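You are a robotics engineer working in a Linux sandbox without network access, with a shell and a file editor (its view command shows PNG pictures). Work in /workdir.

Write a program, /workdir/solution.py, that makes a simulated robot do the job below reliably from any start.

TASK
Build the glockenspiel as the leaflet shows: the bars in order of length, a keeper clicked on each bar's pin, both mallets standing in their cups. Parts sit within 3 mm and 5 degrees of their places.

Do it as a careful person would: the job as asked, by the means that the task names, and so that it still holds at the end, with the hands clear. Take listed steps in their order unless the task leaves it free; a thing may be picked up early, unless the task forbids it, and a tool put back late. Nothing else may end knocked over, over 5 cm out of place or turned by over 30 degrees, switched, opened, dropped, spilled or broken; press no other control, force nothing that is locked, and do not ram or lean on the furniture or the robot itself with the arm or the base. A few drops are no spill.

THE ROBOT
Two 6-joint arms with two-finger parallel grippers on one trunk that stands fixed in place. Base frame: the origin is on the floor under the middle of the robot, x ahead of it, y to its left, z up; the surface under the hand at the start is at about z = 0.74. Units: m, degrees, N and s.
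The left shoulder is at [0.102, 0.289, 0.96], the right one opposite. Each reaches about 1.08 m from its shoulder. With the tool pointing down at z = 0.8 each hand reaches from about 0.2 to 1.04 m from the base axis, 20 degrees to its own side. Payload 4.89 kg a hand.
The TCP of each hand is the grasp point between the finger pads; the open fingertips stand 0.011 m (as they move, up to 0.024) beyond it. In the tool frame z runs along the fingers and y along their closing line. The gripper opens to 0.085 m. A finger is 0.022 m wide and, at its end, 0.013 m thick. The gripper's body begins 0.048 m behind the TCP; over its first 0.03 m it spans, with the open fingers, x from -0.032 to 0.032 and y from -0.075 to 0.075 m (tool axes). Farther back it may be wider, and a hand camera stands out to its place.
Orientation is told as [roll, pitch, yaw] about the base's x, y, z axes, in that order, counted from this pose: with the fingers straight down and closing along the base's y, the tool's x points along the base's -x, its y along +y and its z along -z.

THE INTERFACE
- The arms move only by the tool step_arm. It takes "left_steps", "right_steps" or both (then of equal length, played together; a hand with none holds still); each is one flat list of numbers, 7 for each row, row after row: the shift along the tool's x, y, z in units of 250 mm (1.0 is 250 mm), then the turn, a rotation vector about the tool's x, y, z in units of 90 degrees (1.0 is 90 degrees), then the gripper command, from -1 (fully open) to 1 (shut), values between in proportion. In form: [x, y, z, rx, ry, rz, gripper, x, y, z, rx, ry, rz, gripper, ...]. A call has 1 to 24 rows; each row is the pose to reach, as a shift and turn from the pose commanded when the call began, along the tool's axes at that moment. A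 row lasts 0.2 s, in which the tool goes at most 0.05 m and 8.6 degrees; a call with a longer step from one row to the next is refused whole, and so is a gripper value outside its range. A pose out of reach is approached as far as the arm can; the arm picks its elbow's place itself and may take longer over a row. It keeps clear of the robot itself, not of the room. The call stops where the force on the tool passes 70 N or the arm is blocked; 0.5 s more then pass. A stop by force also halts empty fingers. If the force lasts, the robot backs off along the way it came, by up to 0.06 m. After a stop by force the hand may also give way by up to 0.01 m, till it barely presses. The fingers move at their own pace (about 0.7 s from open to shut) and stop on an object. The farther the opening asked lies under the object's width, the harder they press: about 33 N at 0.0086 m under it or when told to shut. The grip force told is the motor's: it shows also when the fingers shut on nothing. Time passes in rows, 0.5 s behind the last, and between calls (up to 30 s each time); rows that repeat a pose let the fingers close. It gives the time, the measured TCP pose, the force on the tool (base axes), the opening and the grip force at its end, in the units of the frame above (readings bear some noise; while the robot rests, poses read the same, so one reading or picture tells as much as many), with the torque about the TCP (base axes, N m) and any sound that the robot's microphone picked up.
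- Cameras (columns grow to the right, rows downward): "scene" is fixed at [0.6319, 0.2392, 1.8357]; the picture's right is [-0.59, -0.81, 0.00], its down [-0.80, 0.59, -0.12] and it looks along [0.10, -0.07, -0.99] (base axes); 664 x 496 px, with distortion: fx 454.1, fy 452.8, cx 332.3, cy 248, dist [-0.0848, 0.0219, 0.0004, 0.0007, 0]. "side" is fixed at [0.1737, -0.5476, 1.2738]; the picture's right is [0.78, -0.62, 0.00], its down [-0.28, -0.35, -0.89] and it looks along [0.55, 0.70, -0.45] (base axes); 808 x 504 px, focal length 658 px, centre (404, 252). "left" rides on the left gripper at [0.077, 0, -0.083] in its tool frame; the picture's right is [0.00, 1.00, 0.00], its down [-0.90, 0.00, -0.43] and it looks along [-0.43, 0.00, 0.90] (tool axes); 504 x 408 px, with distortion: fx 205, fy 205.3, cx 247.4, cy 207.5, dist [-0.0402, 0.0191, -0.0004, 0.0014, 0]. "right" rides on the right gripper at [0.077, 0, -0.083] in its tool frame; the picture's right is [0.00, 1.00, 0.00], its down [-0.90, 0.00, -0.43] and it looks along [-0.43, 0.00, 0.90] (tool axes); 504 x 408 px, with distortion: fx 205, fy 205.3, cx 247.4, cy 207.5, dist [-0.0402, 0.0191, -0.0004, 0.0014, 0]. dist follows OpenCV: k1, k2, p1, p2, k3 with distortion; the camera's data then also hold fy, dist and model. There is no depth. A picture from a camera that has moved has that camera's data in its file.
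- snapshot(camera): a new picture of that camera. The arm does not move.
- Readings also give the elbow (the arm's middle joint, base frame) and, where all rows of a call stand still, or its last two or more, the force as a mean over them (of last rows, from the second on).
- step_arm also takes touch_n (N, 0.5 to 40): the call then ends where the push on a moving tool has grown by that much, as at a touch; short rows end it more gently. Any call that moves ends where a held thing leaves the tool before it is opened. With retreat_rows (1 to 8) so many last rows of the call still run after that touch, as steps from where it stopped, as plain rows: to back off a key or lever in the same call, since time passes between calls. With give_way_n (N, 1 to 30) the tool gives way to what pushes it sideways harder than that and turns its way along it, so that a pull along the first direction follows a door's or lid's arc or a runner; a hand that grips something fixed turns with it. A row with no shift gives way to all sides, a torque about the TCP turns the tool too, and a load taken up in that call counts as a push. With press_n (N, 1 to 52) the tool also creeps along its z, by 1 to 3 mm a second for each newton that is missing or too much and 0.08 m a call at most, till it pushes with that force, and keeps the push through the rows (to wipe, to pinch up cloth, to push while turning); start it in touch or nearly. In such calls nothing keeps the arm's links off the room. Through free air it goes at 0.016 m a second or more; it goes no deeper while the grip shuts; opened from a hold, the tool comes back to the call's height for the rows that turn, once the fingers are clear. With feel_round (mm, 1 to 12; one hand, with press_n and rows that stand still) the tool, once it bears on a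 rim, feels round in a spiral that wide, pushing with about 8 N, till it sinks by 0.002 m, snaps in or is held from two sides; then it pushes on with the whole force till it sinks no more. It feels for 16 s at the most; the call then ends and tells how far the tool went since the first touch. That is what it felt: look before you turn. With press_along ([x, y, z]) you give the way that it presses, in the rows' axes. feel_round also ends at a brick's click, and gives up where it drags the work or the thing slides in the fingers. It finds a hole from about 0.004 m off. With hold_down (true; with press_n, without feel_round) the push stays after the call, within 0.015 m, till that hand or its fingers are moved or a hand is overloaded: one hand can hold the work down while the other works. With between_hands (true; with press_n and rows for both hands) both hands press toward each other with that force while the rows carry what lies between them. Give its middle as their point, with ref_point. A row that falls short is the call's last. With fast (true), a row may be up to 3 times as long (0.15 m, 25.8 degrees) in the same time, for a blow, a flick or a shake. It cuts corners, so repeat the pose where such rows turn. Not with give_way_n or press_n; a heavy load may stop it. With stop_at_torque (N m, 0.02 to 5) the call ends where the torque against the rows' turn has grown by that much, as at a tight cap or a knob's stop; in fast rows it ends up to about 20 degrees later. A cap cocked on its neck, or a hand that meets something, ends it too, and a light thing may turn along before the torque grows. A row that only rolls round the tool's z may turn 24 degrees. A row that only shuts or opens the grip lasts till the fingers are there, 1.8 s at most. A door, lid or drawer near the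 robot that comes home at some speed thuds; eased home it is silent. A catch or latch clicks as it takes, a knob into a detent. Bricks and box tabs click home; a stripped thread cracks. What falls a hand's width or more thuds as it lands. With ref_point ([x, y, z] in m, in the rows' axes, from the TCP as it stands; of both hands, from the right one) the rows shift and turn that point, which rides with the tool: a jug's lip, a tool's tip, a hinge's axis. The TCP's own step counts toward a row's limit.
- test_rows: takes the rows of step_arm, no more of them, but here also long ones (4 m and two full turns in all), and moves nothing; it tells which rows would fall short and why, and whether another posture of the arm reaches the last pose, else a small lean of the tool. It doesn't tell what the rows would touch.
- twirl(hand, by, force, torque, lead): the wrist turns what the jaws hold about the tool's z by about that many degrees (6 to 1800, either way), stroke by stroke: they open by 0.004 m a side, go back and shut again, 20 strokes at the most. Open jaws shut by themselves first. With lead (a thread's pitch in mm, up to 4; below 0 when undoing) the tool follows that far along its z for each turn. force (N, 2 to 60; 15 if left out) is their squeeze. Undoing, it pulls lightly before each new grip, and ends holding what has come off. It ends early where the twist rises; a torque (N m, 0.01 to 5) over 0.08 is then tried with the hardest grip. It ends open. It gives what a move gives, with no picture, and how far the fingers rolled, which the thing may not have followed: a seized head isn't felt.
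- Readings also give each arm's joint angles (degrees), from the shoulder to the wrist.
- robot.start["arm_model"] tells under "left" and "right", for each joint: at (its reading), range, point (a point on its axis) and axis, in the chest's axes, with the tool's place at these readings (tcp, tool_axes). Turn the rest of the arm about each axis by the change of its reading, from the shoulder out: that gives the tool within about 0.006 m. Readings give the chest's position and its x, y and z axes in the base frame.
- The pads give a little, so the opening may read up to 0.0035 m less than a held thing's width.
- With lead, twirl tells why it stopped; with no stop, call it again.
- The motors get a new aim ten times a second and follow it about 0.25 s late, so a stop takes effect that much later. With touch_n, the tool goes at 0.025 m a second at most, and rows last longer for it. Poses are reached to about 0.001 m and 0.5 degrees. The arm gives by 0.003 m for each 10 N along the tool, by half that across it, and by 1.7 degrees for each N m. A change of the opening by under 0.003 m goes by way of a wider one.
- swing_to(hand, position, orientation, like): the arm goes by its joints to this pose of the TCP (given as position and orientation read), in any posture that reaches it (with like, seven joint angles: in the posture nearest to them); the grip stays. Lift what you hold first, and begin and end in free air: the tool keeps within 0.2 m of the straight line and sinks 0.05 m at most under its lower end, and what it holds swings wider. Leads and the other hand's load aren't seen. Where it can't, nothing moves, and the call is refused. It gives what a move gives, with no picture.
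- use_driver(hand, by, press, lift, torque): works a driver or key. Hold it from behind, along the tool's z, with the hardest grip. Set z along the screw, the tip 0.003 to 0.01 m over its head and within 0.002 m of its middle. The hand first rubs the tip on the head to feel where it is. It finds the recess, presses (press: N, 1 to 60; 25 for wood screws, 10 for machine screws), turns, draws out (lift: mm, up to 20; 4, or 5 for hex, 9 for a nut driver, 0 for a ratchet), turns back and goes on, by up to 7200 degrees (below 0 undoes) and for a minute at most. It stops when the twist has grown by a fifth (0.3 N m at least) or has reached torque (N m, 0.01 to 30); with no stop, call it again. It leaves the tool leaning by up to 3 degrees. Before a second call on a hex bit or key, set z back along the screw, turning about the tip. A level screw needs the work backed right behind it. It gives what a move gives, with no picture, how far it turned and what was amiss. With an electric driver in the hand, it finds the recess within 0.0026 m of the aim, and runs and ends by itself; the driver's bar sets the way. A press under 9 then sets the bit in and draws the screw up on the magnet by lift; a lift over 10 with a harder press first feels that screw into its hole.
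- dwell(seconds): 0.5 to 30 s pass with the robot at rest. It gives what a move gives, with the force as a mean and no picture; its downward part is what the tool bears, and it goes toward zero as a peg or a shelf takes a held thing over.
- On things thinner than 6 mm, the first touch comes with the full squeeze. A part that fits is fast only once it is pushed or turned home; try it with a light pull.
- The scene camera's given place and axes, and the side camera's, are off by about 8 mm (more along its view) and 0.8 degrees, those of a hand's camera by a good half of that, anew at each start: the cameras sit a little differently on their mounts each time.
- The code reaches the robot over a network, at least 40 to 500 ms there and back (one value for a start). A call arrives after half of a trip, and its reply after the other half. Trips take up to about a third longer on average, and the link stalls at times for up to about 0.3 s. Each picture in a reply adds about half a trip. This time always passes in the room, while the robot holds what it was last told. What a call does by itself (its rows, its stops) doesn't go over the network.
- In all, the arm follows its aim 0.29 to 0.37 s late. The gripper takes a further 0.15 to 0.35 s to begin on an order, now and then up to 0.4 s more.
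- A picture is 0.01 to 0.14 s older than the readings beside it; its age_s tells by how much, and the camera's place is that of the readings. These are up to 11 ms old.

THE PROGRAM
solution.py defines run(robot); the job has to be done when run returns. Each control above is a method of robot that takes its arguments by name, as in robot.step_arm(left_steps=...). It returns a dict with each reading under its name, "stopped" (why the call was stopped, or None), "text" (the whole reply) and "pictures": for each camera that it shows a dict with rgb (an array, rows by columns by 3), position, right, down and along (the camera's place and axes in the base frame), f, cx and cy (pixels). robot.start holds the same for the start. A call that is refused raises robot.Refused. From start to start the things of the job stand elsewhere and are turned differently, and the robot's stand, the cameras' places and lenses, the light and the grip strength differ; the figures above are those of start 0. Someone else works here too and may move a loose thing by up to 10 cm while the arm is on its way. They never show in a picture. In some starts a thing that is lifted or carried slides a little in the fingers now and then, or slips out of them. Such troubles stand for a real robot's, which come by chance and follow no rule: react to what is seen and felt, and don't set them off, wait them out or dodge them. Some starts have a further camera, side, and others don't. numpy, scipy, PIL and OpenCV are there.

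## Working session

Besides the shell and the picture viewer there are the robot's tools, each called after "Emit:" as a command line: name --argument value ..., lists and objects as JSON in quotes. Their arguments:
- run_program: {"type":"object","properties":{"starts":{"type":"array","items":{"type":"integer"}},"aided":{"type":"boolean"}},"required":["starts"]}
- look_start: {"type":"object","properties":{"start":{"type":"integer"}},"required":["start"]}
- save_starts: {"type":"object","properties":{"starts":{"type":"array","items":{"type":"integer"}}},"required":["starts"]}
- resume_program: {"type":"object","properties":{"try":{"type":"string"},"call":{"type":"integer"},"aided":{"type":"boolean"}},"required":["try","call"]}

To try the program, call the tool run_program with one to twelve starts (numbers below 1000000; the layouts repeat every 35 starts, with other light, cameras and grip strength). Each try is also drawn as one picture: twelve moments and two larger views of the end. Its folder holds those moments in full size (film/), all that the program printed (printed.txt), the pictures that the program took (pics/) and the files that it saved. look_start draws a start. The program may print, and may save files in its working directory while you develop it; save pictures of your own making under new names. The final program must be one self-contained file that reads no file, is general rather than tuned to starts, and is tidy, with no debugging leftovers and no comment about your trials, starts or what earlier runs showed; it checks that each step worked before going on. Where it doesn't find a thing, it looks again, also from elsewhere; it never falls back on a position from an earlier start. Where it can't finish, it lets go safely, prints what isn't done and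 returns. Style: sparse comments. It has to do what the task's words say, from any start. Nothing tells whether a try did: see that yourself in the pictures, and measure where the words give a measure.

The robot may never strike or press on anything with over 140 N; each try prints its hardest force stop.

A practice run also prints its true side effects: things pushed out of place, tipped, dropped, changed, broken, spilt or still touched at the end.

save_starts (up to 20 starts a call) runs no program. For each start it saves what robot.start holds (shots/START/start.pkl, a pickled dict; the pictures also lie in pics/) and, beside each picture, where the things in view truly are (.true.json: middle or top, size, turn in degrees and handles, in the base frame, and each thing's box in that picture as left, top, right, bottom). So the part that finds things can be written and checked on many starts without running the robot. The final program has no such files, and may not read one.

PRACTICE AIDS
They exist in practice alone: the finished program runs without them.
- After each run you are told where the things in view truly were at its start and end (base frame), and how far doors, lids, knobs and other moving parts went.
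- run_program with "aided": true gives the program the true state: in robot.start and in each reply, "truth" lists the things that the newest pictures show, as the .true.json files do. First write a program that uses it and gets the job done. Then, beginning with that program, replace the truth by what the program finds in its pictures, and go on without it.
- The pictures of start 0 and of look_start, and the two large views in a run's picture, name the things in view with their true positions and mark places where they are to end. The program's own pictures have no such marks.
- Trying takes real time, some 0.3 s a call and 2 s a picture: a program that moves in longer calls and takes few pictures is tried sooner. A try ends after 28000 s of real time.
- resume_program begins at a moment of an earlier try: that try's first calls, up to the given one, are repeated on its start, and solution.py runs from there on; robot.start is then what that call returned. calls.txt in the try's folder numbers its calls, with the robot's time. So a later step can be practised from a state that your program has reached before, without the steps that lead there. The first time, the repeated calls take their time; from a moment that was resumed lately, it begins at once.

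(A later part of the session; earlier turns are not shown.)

View /workdir/my/a.png

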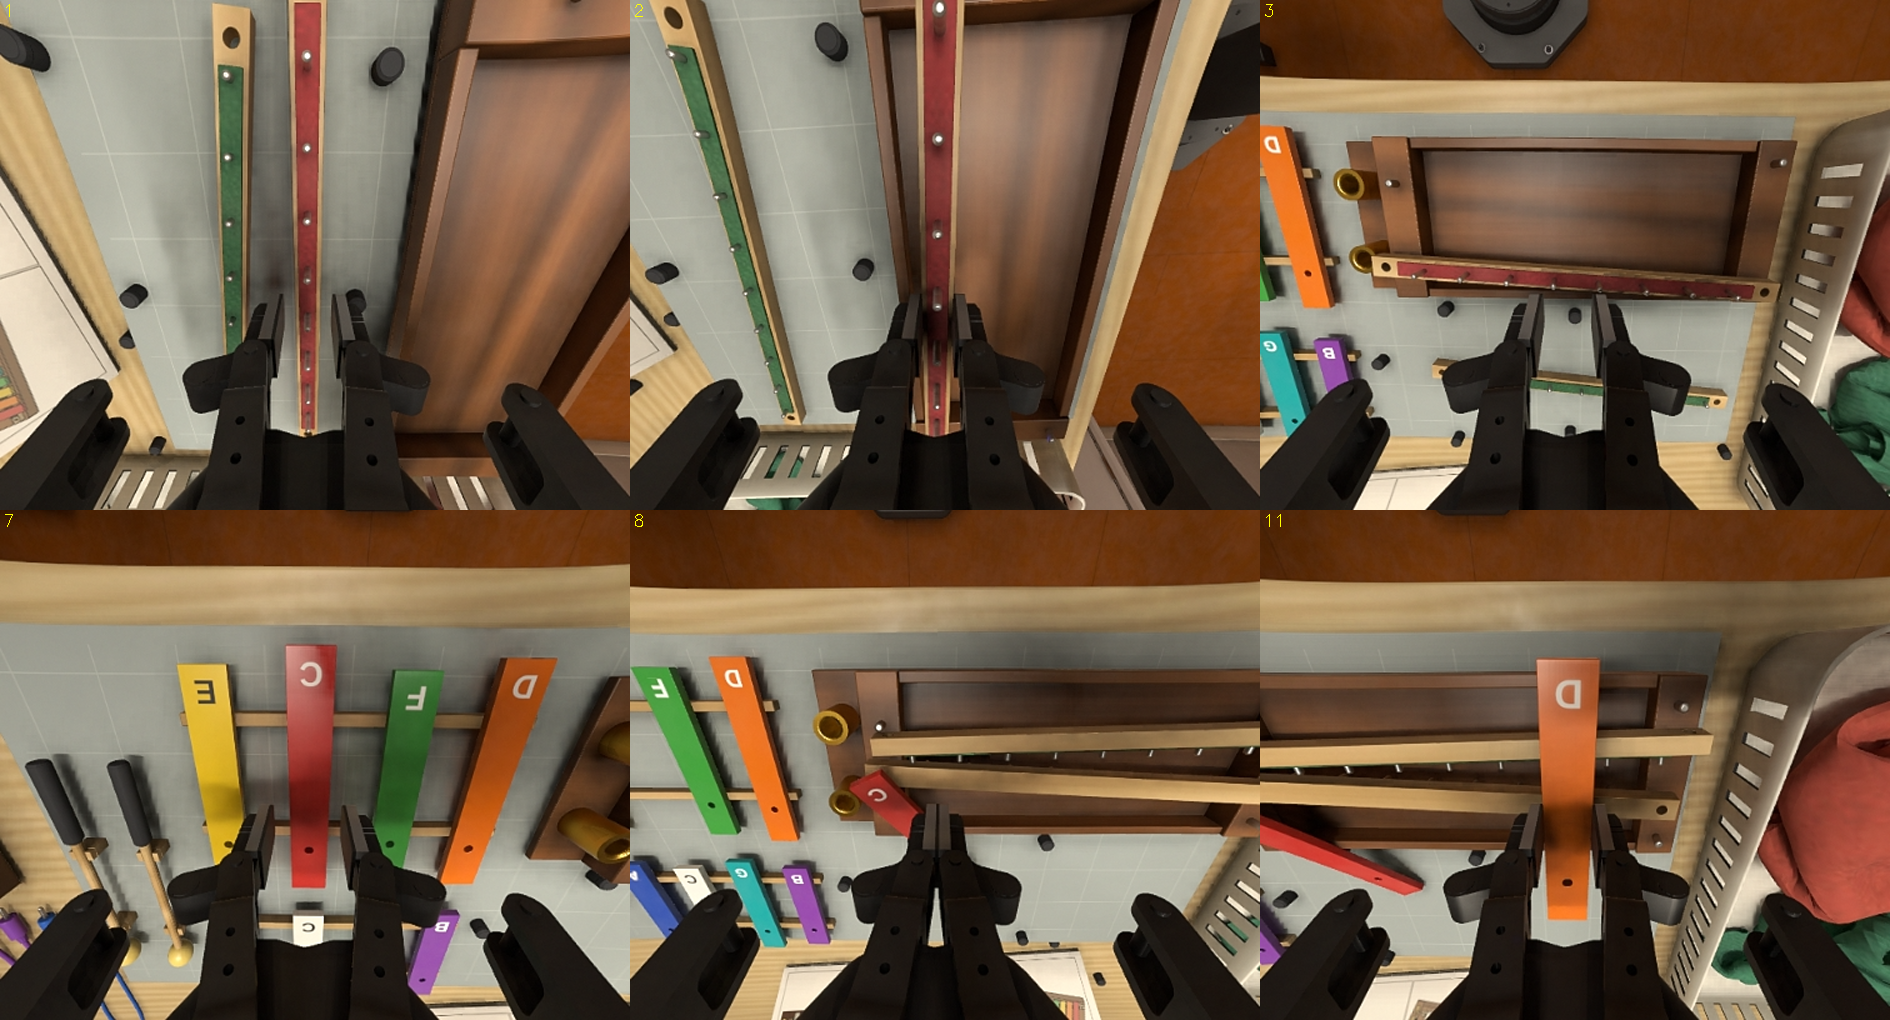

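View /workdir/runs/009_start17/film.png

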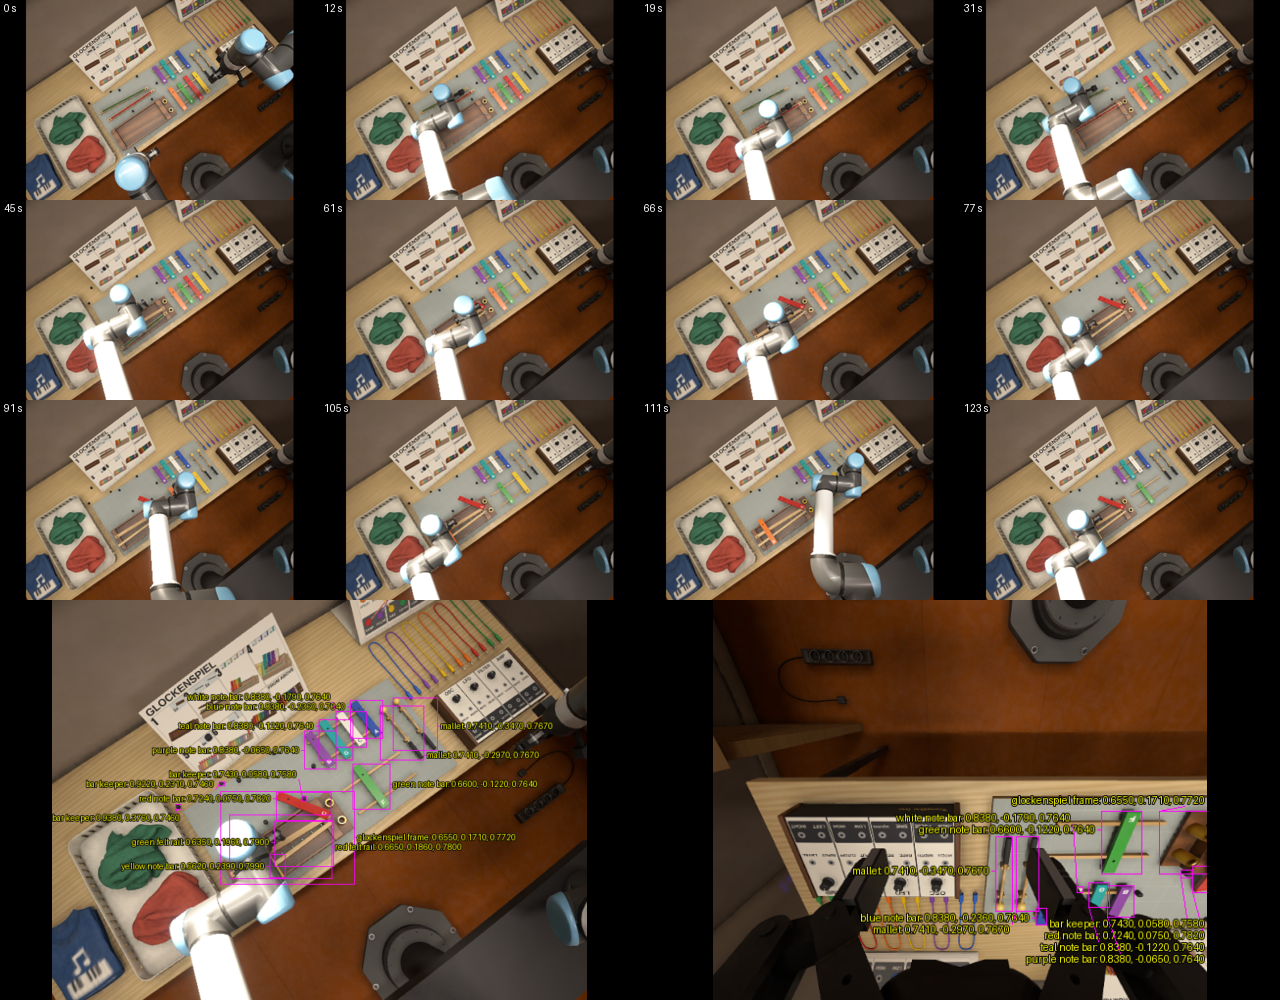

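```bash
cd /workdir; ls; cat src/a_base.py src/b_arm.py src/c_view.py
```

```text
__pycache__
cal0.py
crop.py
dev_util.py
dims.py
dv.py
e1.py
e2.py
e3.py
e4.py
e5.py
e5h.py
explib.py
geo.py
mk.sh
mont.py
my
pics
runs
shots
solution.py
src
start0
t.py
t5.py
tab.py
"""Builds the glockenspiel: two rails, eight bars, eight keepers, two mallets."""
import itertools

import cv2
import numpy as np
from scipy.optimize import least_squares
from scipy.spatial.transform import Rotation

MM = 0.001
UP = np.array([0.0, 0.0, 1.0])
DOWNWARD = np.diag([-1.0, 1.0, -1.0])


class Trouble(Exception):
    """A step did not work."""


# ---------------------------------------------------------------- geometry

def unit(v):
    v = np.asarray(v, float)
    return v / np.maximum(np.linalg.norm(v, axis=-1, keepdims=True), 1e-12)


def dist(a, b=0.0):
    return float(np.linalg.norm(np.subtract(a, b)))


def rot(vector):
    return cv2.Rodrigues(np.array(vector, float))[0]


def rotvec(R):
    return Rotation.from_matrix(R).as_rotvec()


def about(axis, degrees):
    return rot(unit(axis) * np.radians(degrees))


def between(a, b):
    """Rotation vector of the shortest turn from direction a to direction b."""
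    a, b = unit(a), unit(b)
    c = np.cross(a, b)
    if dist(c) < 1e-9 and a @ b < 0:
        return np.pi * unit(np.cross(a, [0.6, 0.8, 0.0]))
    return unit(c) * np.arctan2(dist(c), a @ b)


def angle(a, b):
    return float(np.degrees(np.arccos(np.clip(unit(a) @ unit(b), -1, 1))))


def wrap(degrees, period=360.0):
    return (degrees + period / 2) % period - period / 2


def bearing(v):
    return float(np.degrees(np.arctan2(v[1], v[0])))


class Pose:
    def __init__(self, p=(0, 0, 0), R=np.eye(3)):
        self.p, self.R = np.array(p, float), np.array(R, float)

    def __matmul__(self, other):
        return Pose(self.R @ other.p + self.p, self.R @ other.R)

    def __call__(self, points):
        return np.asarray(points, float) @ self.R.T + self.p

    def inv(self):
        return Pose(-self.R.T @ self.p, self.R.T)

    def shifted(self, by):
        return Pose(self.p + by, self.R)

    def raised(self, by):
        return self.shifted(UP * by)

    def at_height(self, z):
        return self.raised(z - self.p[2])

    def nudged(self, x):
        """Shifted by x[:3] and turned by x[3:] in its own axes."""
        return self @ Pose(x[:3], rot(x[3:6]))

    def turn_to(self, other):
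        return float(np.degrees(dist(rotvec(self.R.T @ other.R))))

    @property
    def yaw(self):
        return bearing(self.R[:, 0])

    @property
    def tilt(self):
        return angle(self.R[:, 2], UP)


def flat(x, y, z, yaw=0.0):
    return Pose([x, y, z], about(UP, yaw))


def tool_axes(yaw=0.0, pitch=0.0, roll=0.0):
    """Fingers down, turned by yaw; a positive pitch lifts the camera, a negative one lowers it."""
    return about(UP, yaw) @ about([0, 1, 0], pitch) @ about([1, 0, 0], roll) @ DOWNWARD


# ---------------------------------------------------------------- arms

class Kinematics:
    JOINTS = [0, 1, 3, 4, 5, 6]

    def __init__(self, model, chest):
        pick = lambda key: np.array(model[key], float)[self.JOINTS]
        self.zero, self.limits = pick("at"), pick("range")
        self.points, self.axes = chest(pick("point")), unit(pick("axis")) @ chest.R.T
        axes = np.array(model["tool_axes"], float).T
        self.tool = chest @ Pose(model["tcp"], Rotation.from_matrix(axes).as_matrix())

    def forward(self, q):
        T, points, axes = Pose(), [], []
        for turn, point, axis in zip(np.radians(q - self.zero), self.points, self.axes):
            points.append(T(point))
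            axes.append(T.R @ axis)
            R = rot(axis * turn)
            T = T @ Pose(point - R @ point, R)
        return T @ self.tool, np.array(points), np.array(axes)

    def solve(self, goal, elbow=9.0):
        """Joint angles for a pose with the elbow up, or None."""
        q = self.zero.copy()
        out = goal.p - 0.24 * goal.R[:, 2] - self.points[0]
        if dist(out) > 0.94:
            return None
        swing = wrap(bearing(out) - bearing(self.tool.p - self.points[0]))
        q[0] += swing * self.axes[0, 2]
        for step in range(40):
            T, points, axes = self.forward(q)
            if step == 0:
                spin = rotvec(T.R.T @ rot(between(goal.R[:, 2], T.R[:, 2])) @ goal.R)[2]
                q[5] += np.degrees(spin) * np.sign(axes[5] @ T.R[:, 2])
                continue
            error = np.r_[goal.p - T.p, 0.3 * rotvec(goal.R @ T.R.T)]
            if dist(error) < 3e-4:
                q[5] = wrap(q[5])
                inside = (q > self.limits[:, 0] + 4).all() and (q < self.limits[:, 1] - 4).all()
                return q if inside and q[2] > elbow and 20 < q[4] < 160 else None
            J = np.vstack([np.cross(axes, T.p - points).T, 0.3 * axes.T])
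            change = np.degrees(J.T @ np.linalg.solve(J @ J.T + 2e-5 * np.eye(6), error))
            q += change * min(1.0, 25.0 / np.abs(change).max())
            q[2] = max(q[2], 3.0)
        return None


class Arm:
    FULL = 0.085

    def __init__(self, robot, name):
        self.robot, self.name = robot, name
        start = robot.start
        chest = Pose(start["chest position"], np.array(start["chest axes"], float).T)
        self.kin = Kinematics(start["arm_model"][name], chest)
        self.side = 1 if name == "left" else -1
        self.note(start)
        self.aim = self.pose
        self.opening = self.FULL if self.width > 0.08 else self.width

    def note(self, reply):
        read = lambda key: reply[f"{self.name}_{key}"]
        R = Rotation.from_euler("xyz", read("orientation"), degrees=True).as_matrix() @ DOWNWARD
        self.pose = Pose(read("position"), R)
        self.force = np.array(read("force"), float)
        self.width, self.squeeze = read("gripper_width"), read("finger_force")
        self.joints = np.array(read("joint angles"), float)[Kinematics.JOINTS]
        self.stopped, self.text = reply["stopped"], reply["text"]

    def reaches(self, pose, elbow=9.0):
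        return self.kin.solve(pose, elbow) is not None

    def _heading(self, pose, q):
        """Lean and yaw of the tool, the yaw unwrapped as the wrist has to turn."""
        lean = between(-UP, pose.R[:, 2])
        yaw = bearing((rot(lean).T @ pose.R @ DOWNWARD)[:, 0])
        wrist = self.side * (q[5] - q[0])
        return np.r_[lean, np.radians(wrist + wrap(yaw - wrist))]

    def path(self, stops, speed=0.2, turning=38.0):
        """The rows from the commanded pose through the stops, slowing down at the end."""
        rows, here = [], self.aim
        heading = self._heading(here, self.joints)
        for stop in stops:
            q = self.kin.solve(stop, 4)
            if q is None:
                raise Trouble(f"the {self.name} hand does not reach {stop.p.round(3)}")
            goal = self._heading(stop, q)
            turn = np.degrees(dist(goal[:3], heading[:3]) + abs(goal[3] - heading[3]))
            n = int(np.ceil(5 * max(dist(stop.p, here.p) / speed, turn / turning, 0.01)))
            shares = list(np.arange(1, n + 1) / n)
            if stop is stops[-1] and (dist(stop.p, here.p) / n > 8 * MM or turn / n > 2):
                shares[-1:] = [1 - 0.35 / n, 1 - 0.08 / n, 1.0]
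            for s in shares:
                h = heading + s * (goal - heading)
                rows.append(Pose(here.p + s * (stop.p - here.p), rot(h[:3]) @ rot(UP * h[3]) @ DOWNWARD))
            here, heading = stop, goal
        return rows

    def play(self, rows, **options):
        """Runs the rows; False if the call ended early."""
        grip = float(np.clip(1 - 2 * self.opening / self.FULL, -1, 1))
        while rows:
            part, rows, steps = rows[:24], rows[24:], []
            for row in part:
                change = self.aim.inv() @ row
                steps += [*(change.p / 0.25), *(rotvec(change.R) / (np.pi / 2)), grip]
            self.note(self.robot.step_arm(**{f"{self.name}_steps": [float(s) for s in steps]}, **options))
            self.aim = part[-1]
            if self.stopped or "out of reach" in self.text or "press_n" in options:
                self.aim = self.pose
                return False
        # The commanded pose is not told; in free air the readings scatter about it.
        off = self.aim.inv() @ self.pose
        if dist(self.force) < 3:
            share = 1.0 if dist(off.p) > 5 * MM else 0.25
            self.aim = self.aim.nudged(share * np.r_[off.p, rotvec(off.R)])
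        return True

    def move(self, *stops, speed=0.2, turning=38.0, **options):
        return self.play(self.path(stops, speed, turning), **options)

    def grip(self, opening):
        self.opening = opening
        self.play([self.aim])


# ---------------------------------------------------------------- pictures

class View:
    """One picture; `mount` corrects the camera's given pose."""

    def __init__(self, picture, mount=Pose()):
        self.rgb = np.asarray(picture["rgb"], np.float32)
        axes = np.column_stack([picture["right"], picture["down"], picture["along"]])
        self.given = Pose(picture["position"], Rotation.from_matrix(axes).as_matrix())
        self.mount = mount
        self.focal = np.array([picture["f"], picture.get("fy", picture["f"])], float)
        self.centre = np.array([picture["cx"], picture["cy"]], float)
        self.lens = np.array(picture.get("dist", np.zeros(5)), float)
        self.size = np.array(self.rgb.shape[1::-1])
        self.blind = np.zeros(self.rgb.shape[:2], np.uint8)
        self.tool = None

    @property
    def pose(self):
        return self.given @ self.mount

    def pixels(self, local):
        z = np.maximum(local[..., 2], 1e-4)
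        x, y = np.clip(local[..., 0] / z, -2, 2), np.clip(local[..., 1] / z, -2, 2)
        k1, k2, p1, p2, k3 = self.lens
        r2 = x * x + y * y
        g = 1 + r2 * (k1 + r2 * (k2 + r2 * k3))
        bent = [x * g + 2 * p1 * x * y + p2 * (r2 + 2 * x * x), y * g + p1 * (r2 + 2 * y * y) + 2 * p2 * x * y]
        return np.stack(bent, -1) * self.focal + self.centre

    def project(self, points):
        return self.pixels(self.pose.inv()(points))

    def rays(self, pixels):
        K = np.array([[self.focal[0], 0, self.centre[0]], [0, self.focal[1], self.centre[1]], [0, 0, 1]])
        xy = cv2.undistortPoints(np.array(pixels, float).reshape(-1, 1, 2), K, self.lens)[:, 0]
        return unit(np.c_[xy, np.ones(len(xy))] @ self.pose.R.T)

    def on_plane(self, pixels, z):
        rays, eye = self.rays(pixels), self.pose.p
        return eye + rays * ((z - eye[2]) / np.minimum(rays[:, 2], -1e-3))[:, None]

    def colours(self, pixels, image=None):
        image = self.rgb if image is None else image
        xy = np.asarray(pixels, np.float32).reshape(-1, 2)
        padded = np.resize(xy, (len(xy) // 512 + 1, 512, 2))
        out = cv2.remap(image, padded, None, cv2.INTER_LINEAR, borderMode=cv2.BORDER_REPLICATE)
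        return out.reshape(-1, *image.shape[2:])[:len(xy)].reshape(np.shape(pixels)[:-1] + image.shape[2:])

    def shows(self, pixels, margin=3):
        inside = ((pixels > margin) & (pixels < self.size - 1 - margin)).all(-1)
        i = np.clip(np.round(pixels), 0, self.size - 1).astype(int)
        return inside & (self.blind[i[..., 1], i[..., 0]] == 0)
```

```bash
cd /workdir; cat src/d_fit.py src/e_parts.py; cat dv.py dev_util.py mk.sh
```

```text
# ---------------------------------------------------------------- fitting shapes to pictures

class Box:
    def __init__(self, low, high, pose=Pose(), scale=MM):
        self.low, self.high = np.minimum(low, high) * scale, np.maximum(low, high) * scale
        self.pose = pose

    def placed(self, pose):
        return Box(self.low, self.high, pose @ self.pose, 1.0)

    def corners(self):
        return self.pose(list(itertools.product(*zip(self.low, self.high))))

    def hides(self, eye, points):
        inverse = self.pose.inv()
        origin = inverse(eye)
        way = inverse(points) - origin + 1e-9
        a, b = (self.low - origin) / way, (self.high - origin) / way
        enter, leave = np.minimum(a, b).max(1), np.maximum(a, b).min(1)
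        return (enter < leave) & (leave > 0) & (enter < 1 - MM / np.linalg.norm(way, axis=1))

    def clearance(self, points):
        local = self.pose.inv()(points)
        out = np.maximum(self.low - local, local - self.high)
        return np.linalg.norm(np.maximum(out, 0), axis=-1) + np.minimum(out.max(-1), 0)


class Shape:
    """Solids that hide things, and the edges of a part that a picture can show. Sizes in mm."""

    def __init__(self):
        self.solids, self.edges, self.rounds = [], [], []

    def line(self, a, b, out, drop=0.0, n=None):
        """The edge of an upper face; `out` points away from the face, `drop` is the wall under it."""
        a, b = np.array(a, float), np.array(b, float)
        n = n or int(np.clip(dist(a, b) / 3, 4, 26))
        trim = 1.8 / dist(a, b)
        for s in np.linspace(trim, 1 - trim, n):
            self.edges.append([*(a + s * (b - a)) * MM, *unit(b - a), *out, drop * MM])
        return self

    def block(self, x0, x1, y0, y1, z0, z1, sides="xXyY"):
        self.solids.append(Box([x0, y0, z0], [x1, y1, z1]))
        lines = {"x": ([x0, y0, z1], [x0, y1, z1], [-1, 0, 0]), "X": ([x1, y0, z1], [x1, y1, z1], [1, 0, 0]),
                 "y": ([x0, y0, z1], [x1, y0, z1], [0, -1, 0]), "Y": ([x0, y1, z1], [x1, y1, z1], [0, 1, 0])}
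        for side in sides:
            self.line(*lines[side], drop=z1 - z0)
        return self

    def ring(self, x, y, z, radius, n=16):
        for t in np.arange(n) * 2 * np.pi / n:
            c, s = np.cos(t), np.sin(t)
            self.edges.append([(x + radius * c) * MM, (y + radius * s) * MM, z * MM, -s, c, 0, c, s, 0, 0])
        return self

    def rod(self, a, b, radius, n):
        """The two sides of a round rod."""
        a, b = np.array(a, float) * MM, np.array(b, float) * MM

        def outline(eye):
            axis, centres = unit(b - a), np.linspace(a, b, n)
            toward = (eye - a) - axis * ((eye - a) @ axis)
            k = min(radius * MM / dist(toward), 0.9)
            outs = [k * unit(toward) + s * np.sqrt(1 - k * k) * unit(np.cross(axis, toward)) for s in (1, -1)]
            return np.vstack([np.c_[centres + radius * MM * out, np.tile([*axis, *out, 0], (n, 1))] for out in outs])
        self.rounds.append(outline)
        return self

    def ball(self, centre, radius, toward=(0, 0, 1), spread=180, n=20):
        """The outline of a ball, within `spread` degrees of a direction."""
        centre = np.array(centre, float) * MM

        def outline(eye):
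            w = unit(eye - centre)
            u = unit(np.cross(w, np.cross(toward, w) + 1e-9))
            t = np.radians(spread) * ((np.arange(n) + 0.5) / n * 2 - 1)[:, None]
            radial, k = u * np.cos(t) + np.cross(w, u) * np.sin(t), radius * MM / dist(eye, centre)
            out = k * w + np.sqrt(1 - k * k) * radial
            return np.c_[centre + radius * MM * out, np.cross(w, radial), out, np.zeros(n)]
        self.rounds.append(outline)
        return self

    def outline(self, eye):
        """Rows of point, tangent, outward direction and wall height."""
        return np.vstack([np.reshape(self.edges, (-1, 10))] + [make(eye) for make in self.rounds])

    def boxes(self, pose):
        return [box.placed(pose) for box in self.solids]


class Match:
    """Where one picture shows the edges of a shape that lies near a pose."""

    def __init__(self, view, shape, pose, reach, hiding=()):
        self.view = view
        local = view.pose.inv() @ pose
        eye = local.inv().p
        rows = shape.outline(eye)
        P, tangent, out, drop = rows[:, :3], rows[:, 3:6], rows[:, 6:9], rows[:, 9:]
        pixel = view.pixels(local(P))
        along = unit(view.pixels(local(P + 0.2 * MM * tangent)) - pixel)
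        normal = along[:, ::-1] * [1, -1]
        normal *= np.sign(((view.pixels(local(P + 0.2 * MM * out)) - pixel) * normal).sum(1) + 1e-12)[:, None]
        wall = ((view.pixels(local(P - drop * UP)) - pixel) * normal).sum(1)
        keep = view.shows(pixel) & (local(P)[:, 2] > 0.03) & ~((wall > 0.6) & (wall < 3.5))
        keep &= (drop[:, 0] == 0) | (unit(eye - P)[:, 2] > 0.2)
        for box in shape.solids:
            keep &= ~box.hides(eye, P)
        for box in hiding:
            for side in (0, 2 * MM):
                keep &= ~box.hides(view.pose.p, pose(P + side * out))
        self.index = np.flatnonzero(keep)
        self.points, self.normal, pixel, along = P[keep], normal[keep], pixel[keep], along[keep]
        self.offset, self.strength = self.search(pixel, along, reach)
        self.target = (pixel * self.normal).sum(1) + self.offset
        self.weight = np.clip(self.strength / 0.08, 0, 1) * (self.strength > 0.025)

    def search(self, pixel, along, reach):
        if not len(pixel):
            return np.zeros(0), np.zeros(0)
        t = np.arange(-reach - 1.5, reach + 1.51, 0.5)
        line = pixel[:, None] + t[None, :, None] * self.normal[:, None]
        profile = sum(self.view.colours(line + s * along[:, None]) for s in (-0.8, 0, 0.8)) / 3
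        step, t = profile[:, 3:] - profile[:, :-3], t[3:] - 0.75
        mean = unit(profile[:, 3:] + profile[:, :-3] + 20)
        shade = (step * mean).sum(-1)
        change = np.sqrt(shade ** 2 + 4 * np.maximum((step ** 2).sum(-1) - shade ** 2, 0))
        peak = (change[:, 1:-1] >= change[:, :-2]) & (change[:, 1:-1] >= change[:, 2:])
        score = peak * np.sqrt(change[:, 1:-1]) * np.exp(-0.7 * (t[1:-1] / reach) ** 2)
        row, i = np.arange(len(pixel)), score.argmax(1) + 1
        a, b, c = change[row, i - 1], change[row, i], change[row, i + 1]
        shift = np.clip(0.25 * (c - a) / np.maximum(2 * b - a - c, 1e-6), -0.3, 0.3)
        level = np.linalg.norm(profile[row, i + 1], axis=-1) + 50
        return t[i] + shift, (b - 0.5 * change.min(1)) / level * peak[row, i - 1]

    def errors(self, pose, mount=None):
        camera = self.view.given @ (mount or self.view.mount)
        return (self.view.pixels((camera.inv() @ pose)(self.points)) * self.normal).sum(1) - self.target


def robust_solve(errors, weights, spread, scale, rounds=4):
    """Least squares without the outliers; x stays within about `spread` of zero. Gives x and its doubt."""
    free = np.flatnonzero(spread)
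    x, prior = np.zeros(len(spread)), 1 / np.asarray(spread, float)[free] ** 2
    for i in range(rounds):
        e = errors(x)
        if i % 2 == 0:
            J = np.column_stack([(errors(x + 1e-5 * (np.arange(len(x)) == k)) - e) / 1e-5 for k in free])
        w = weights / (1 + (e / (scale * (2.0 if i == 0 else 1.0))) ** 2) ** 2
        H = J.T @ (J * w[:, None]) + np.diag(prior)
        x[free] -= np.linalg.solve(H, J.T @ (w * e) + prior * x[free])
    doubt = np.zeros(len(x))
    doubt[free] = np.sqrt(np.diag(np.linalg.inv(H)))
    return x, doubt


def freedom(x=0.0, y=0.0, z=0.0, rx=0.0, ry=0.0, rz=0.0):
    return np.r_[np.array([x, y, z]) * MM, np.radians([rx, ry, rz])]


LYING = freedom(x=8, y=8, rz=6)
LOOSE = freedom(8, 8, 8, 8, 8, 6)


class Fit:
    """The pose of a shape in some pictures, and the share of its edges that were found."""

    def __init__(self, shape, pose, views, spread=LYING, reaches=(6, 3, 2, 1.5), hiding=()):
        for reach in reaches:
            matches = [Match(view, shape, pose, reach, hiding) for view in views]
            weights = np.concatenate([m.weight for m in matches])
            errors = lambda x: np.concatenate([m.errors(pose.nudged(x)) for m in matches])
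            x, self.doubt = robust_solve(errors, weights, spread, 0.35 * reach)
            left = errors(x)
            pose = pose.nudged(x)
        self.pose, self.count = pose, len(left)
        self.share = float((weights * (np.abs(left) < 0.7)).sum() / (len(left) + 3))


# ---------------------------------------------------------------- the kit (sizes in mm)

TABLE_Z, MAT_Z = 0.740, 0.752
NOTES = ["red", "orange", "yellow", "green", "teal", "blue", "purple", "white"]
BAR_LENGTH = 170 * 2 ** (-np.array([0, 2, 4, 5, 7, 9, 11, 12]) / 24)
BAR_HOLE = np.linspace(46.9, 33.2, 8)
PIN_Y = (3.5 - np.arange(8)) * 33.06
PIN_TOP, FELT_TOP, DECK = 29.0, 13.5, 30.0
RAIL_SEAT = {"red": flat(40.05 * MM, 0, DECK * MM, -3.41), "green": flat(-40.05 * MM, 0, DECK * MM, 3.41)}
CUPS = np.array([[30, -181, 36], [-30, -181, 36]]) * MM


def frame_shape():
    shape = Shape().block(-66, 66, -200, -162, 0, 8, "xXy")
    for s in (1, -1):
        shape.block(-65.9, 65.9, *sorted([s * 134.4, s * 161.8]), 0, 29.7)
        shape.block(*sorted([s * 58.2, s * 65.9]), -134, 134, 0, 26.4, "xX")
        shape.ring(s * 30, -181, 36, 12, 20).ring(s * 30, -181, 36, 8)
        shape.solids.append(Box([s * 30 - 9, -190, 0], [s * 30 + 9, -172, 35.5]))
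    return shape


def rail_shape(colour):
    shape = Shape().block(-7.9, 7.9, -157.9, 157.9, 0, 11.7).block(-5.8, 5.8, -137.3, 137.3, 13, 13.01)
    shape.ring(0, 147.3, 11.7, 3.6).ring(0, -147.3, 11.7, 3.6)
    for y in PIN_Y if colour == "red" else (np.arange(9) - 4) * 33.06:
        shape.rod([0, y, 15], [0, y, 25 if colour == "red" else 17.5], 2, 5 if colour == "red" else 2)
    return shape


def bar_shape(i):
    """The origin is in the middle of the upper face, the hole toward +x."""
    return Shape().block(-BAR_LENGTH[i] / 2 + 0.15, BAR_LENGTH[i] / 2 - 0.15, -12.95, 12.95, -6, 0).ring(BAR_HOLE[i], 0, 0, 2.85)


def fingertip(width):
    """How far the fingertips stand beyond the TCP."""
    return 0.011 + np.sqrt(0.0575 ** 2 - (width / 2 - 0.0055) ** 2) - 0.0439


import pickle,sys
for f in ('a_base','b_arm','c_view'): exec(open(f'/workdir/src/{f}.py').read())
from mont import mont
def load(run): return pickle.load(open(f'/workdir/runs/{run}/log.pkl','rb'))
def orth(v,O,ex,ey,nx,ny,res):
    a,b=np.meshgrid((np.arange(nx)-nx//2)*res,(np.arange(ny)-ny//2)*res)
    P=np.array(O)+a[...,None]*np.array(ex)+b[...,None]*np.array(ey)
    uv=v.project(P).astype(np.float32)
    return np.clip(cv2.remap(v.rgb,uv,None,cv2.INTER_CUBIC),0,255).astype(np.uint8)
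exec(open('/workdir/src/d_fit.py').read())
def draw(v,items,s=3,box=None,hiding=()):
    im=cv2.resize(np.clip(255*(v.rgb/255)**0.8,0,255).astype(np.uint8),None,fx=s,fy=s,interpolation=cv2.INTER_CUBIC)
    for shape,pose in items:
        m=Match(v,shape,pose,2,hiding)
        for p,e,w in zip(v.project(pose(m.points)),m.offset,m.weight):
            c=(0,255,0) if abs(e)<0.7 and w>0.3 else (255,0,255)
            cv2.circle(im,tuple(int(round(a)) for a in (p+0.5)*s-0.5),1,c,-1)
    if box is not None: im=im[int(box[1]*s):int(box[3]*s),int(box[0]*s):int(box[2]*s)]
    return im
import pickle,time
LOG=[]
def snap(robot,cam,tag='',arm=None):
    o=robot.snapshot(camera=cam); o['tag']=tag; o['cam']=cam; o.pop('truth',None)
    if arm: o['tool']=(arm.pose.p,arm.pose.R,arm.width)
    LOG.append(o); return o
def dump(): pickle.dump(LOG,open('log.pkl','wb'))
def brief(h): return f"{h.name} p={h.pose.p} w={h.width} f={h.force} sq={h.squeeze} stop={h.stopped} {[l for l in h.text.splitlines() if not l.startswith(('left','right','chest','stops so','stopped'))]}"
#!/bin/bash
cd /workdir; cat src/[a-e]_*.py dev_util.py $1 > solution.py; python3 -m py_compile solution.py
```

```bash
cd /workdir; cat e5h.py; cat geo.py mont.py; cat cal0.py
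```

```text
MT={'left':[1.53e-3,-0.5e-3,-14.61e-3,*np.radians([0.82,-0.19,-0.39])],'right':[-1.06e-3,-4.38e-3,-3.56e-3,*np.radians([0.32,0.11,0.16])]}
np.set_printoptions(suppress=True,precision=4,linewidth=170)
def look(h,tag=''):
    o=snap(h.robot,h.name,tag,h); v=View(o['pictures'][h.name],Pose().nudged(np.array(MT[h.name]))); v.tool=h.pose; return v
def fingers(h):
    t=fingertip(h.width)*1e3; w=h.width*500
    return [Box([-12,s*w,t],[14,s*(w+16),-50],h.pose) for s in (1,-1)]+[Box([-40,-75,-48],[40,75,-100],h.pose)]
def ps(P): return f"{(P.p*1e3).round(1)} yaw {P.yaw:.2f} rv {np.degrees(rotvec(P.R)).round(2)}"
def brief(h): return f"{(h.pose.p*1e3).round(1)} w={h.width} f={h.force} sq={h.squeeze} stop={(h.stopped or '')[:70]} {[l for l in h.text.splitlines() if not l.startswith(('left','right','chest','stops so','stopped','t:'))]}"
def to(h,G,n,speed=0.01,**k):
    ok=h.move(G,speed=speed,touch_n=n,**k); print('  to',ok,'err',((h.pose.p-G.p)*1e3).round(1),brief(h)); return ok
def cam_at(target,yaw,pitch,d,roll=0):
    R=tool_axes(yaw,pitch,roll); u=unit([-0.3,0,0.95]); return Pose(np.array(target)-R@(np.array([0.077,0,-0.083])+d*u),R)
def fit(sh,P,h,tag,spread=LYING,hid=(),v=None):
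    f=Fit(sh,P,[v or look(h,tag)],spread,hiding=fingers(h)+list(hid)); print(tag,ps(f.pose),'share %.2f'%f.share,f.count,(f.doubt*1e3).round(2)); return f.pose
import numpy as np, cv2, pickle, json
def project(c,P):
    P=np.asarray(P,float); d=P-np.asarray(c['position'])
    z=d@np.asarray(c['along']); x=d@np.asarray(c['right'])/z; y=d@np.asarray(c['down'])/z
    k=c.get('dist',None)
    if k is not None:
        k1,k2,p1,p2,k3=k; r2=x*x+y*y; g=1+r2*(k1+r2*(k2+r2*k3))
        x,y=x*g+2*p1*x*y+p2*(r2+2*x*x), y*g+p1*(r2+2*y*y)+2*p2*x*y
    return np.stack([c['cx']+c['f']*x, c['cy']+c.get('fy',c['f'])*y],-1)
def ortho(c,x0,x1,y0,y1,z,res):
    xs=np.arange(x1,x0,-res); ys=np.arange(y1,y0,-res)
    X,Y=np.meshgrid(xs,ys,indexing='ij')
    uv=project(c,np.stack([X,Y,X*0+z],-1)).astype(np.float32)
    return cv2.remap(c['rgb'],uv[...,0],uv[...,1],cv2.INTER_CUBIC)
def truth(s):
    T={}
    for c in ['scene','side','left','right']:
        for t in json.load(open(f'/workdir/shots/{s}/pics/000_{c}.true.json'))['things']:
            T[(t['name'],tuple(t['centre']))]=t
    return list(T.values())
import sys,cv2,pickle,numpy as np
def mont(ims,cols,out,s=1.0,labels=None):
    L=[]
    for i,im in enumerate(ims):
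        im=cv2.resize(im,None,fx=s,fy=s,interpolation=cv2.INTER_CUBIC if s>1 else cv2.INTER_AREA).copy()
        if labels is not None: cv2.putText(im,str(labels[i]),(3,16),0,0.55,(255,255,0),1)
        L.append(im)
    h=max(i.shape[0] for i in L); w=max(i.shape[1] for i in L)
    L=[np.pad(i,((0,h-i.shape[0]),(0,w-i.shape[1]),(0,0))) for i in L]
    while len(L)%cols: L.append(L[0]*0)
    cv2.imwrite(out,cv2.cvtColor(np.vstack([np.hstack(L[i:i+cols]) for i in range(0,len(L),cols)]),cv2.COLOR_RGB2BGR))
def pics(run): return [o['pictures'][o['cam']]|{'tag':o['tag']} for o in pickle.load(open(f'/workdir/runs/{run}/log.pkl','rb'))]
from dv import *
L=load('006_start17')
bars={'red':(0.66,-0.179,0.17),'orange':(0.66,-0.065,0.16),'yellow':(0.66,-0.236,0.152),'green':(0.66,-0.122,0.147),'teal':(0.838,-0.122,0.139),'blue':(0.838,-0.236,0.131),'purple':(0.838,-0.065,0.124),'white':(0.838,-0.179,0.12)}
H0=np.array([[x+0.276*l,y,0.767] for x,y,l in bars.values()])
def hole(v,P,rad):
    res=0.00025
    c=P.copy()
    if not v.shows(v.project(c[None]),12)[0]: return None
    u=v.project(c[None])[0]
    if u[1]>235 and abs(u[0]-250)>55 or u[1]>340: return None
    if dist(c,v.pose.p)>0.3 or angle(v.pose.p-c,UP)>50: return None
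    n=int(2*rad/res)+41
    o=orth(v,c,[1,0,0],[0,1,0],n,n,res).astype(np.float32).max(2)
    g=cv2.GaussianBlur(o,(0,0),5)-cv2.GaussianBlur(o,(0,0),16)
    g[:20]=0;g[-20:]=0;g[:,:20]=0;g[:,-20:]=0
    j,i=np.unravel_index(g.argmin(),g.shape)
    c=c+np.array([i-n//2,j-n//2,0])*res
    for it in range(3):
        th=np.linspace(0,2*np.pi,32,endpoint=False); D=np.c_[np.cos(th),np.sin(th),0*th]; r=np.arange(0.001,0.0055,0.0001)
        pr=v.colours(v.project(c+D[:,None]*r[None,:,None])).max(2)
        lo=pr[:,:8].min(); hi=np.median(pr[:,-5:])
        if hi<1.6*lo+8: return None
        g=np.gradient(cv2.GaussianBlur(pr,(0,1),3),axis=1); g=np.maximum(g-0.5*g.max(1,keepdims=True),0)
        rr=(g*r).sum(1)/g.sum(1)
        s,*_=np.linalg.lstsq(np.c_[D[:,:2],np.ones(32)],rr,rcond=None)
        c=c+[s[0],s[1],0]
    if np.std(rr-np.c_[D[:,:2],np.ones(32)]@s)>0.0002: return None
    return v.project(c[None])[0],s[2]
M={}
for cam in ('left','right'):
    V=[View(o['pictures'][cam]) for o in L if o['cam']==cam]
    x=np.r_[np.zeros(6),H0.ravel()]
    for rad in (0.011,0.005,0.003):
        obs=[]
        for i,v in enumerate(V):
            v.mount=Pose().nudged(x)
            for k in range(8):
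                h=hole(v,x[6:].reshape(8,3)[k],rad)
                if h: obs.append((i,k,*h))
        def f(x):
            m=Pose().nudged(x); H=x[6:].reshape(8,3)
            return np.r_[np.concatenate([V[i].pixels((V[i].given@m).inv()(H[k]))-u for i,k,u,_ in obs]),((H-H0)*[10,10,3000]).ravel()]
        r=least_squares(f,x,loss='soft_l1',f_scale=0.3,x_scale=0.001); x=r.x
    e=r.fun[:-24].reshape(-1,2)
    print(cam,len(obs),'mount',(x[:3]*1e3).round(2),np.degrees(x[3:6]).round(3),'rms',e.std(),'r',np.median([o[3] for o in obs]))
    print((x[6:].reshape(8,3)*1e3).round(1).tolist())
    print([(i,np.round(e[[o[0]==i for o in obs]].mean(0),1).tolist()) for i in sorted({o[0] for o in obs})])
    M[cam]=x[:6]
    T=[(Pose(*o['tool'][:2]).inv()@View(o['pictures'][cam]).given) for o in L if o['cam']==cam]
    print(np.mean([t.p for t in T],0),np.std([t.p for t in T],0),np.degrees(np.mean([rotvec(t.R) for t in T],0)),np.degrees(np.std([rotvec(t.R) for t in T],0)))
pickle.dump(M,open('my/M17.pkl','wb'))
```

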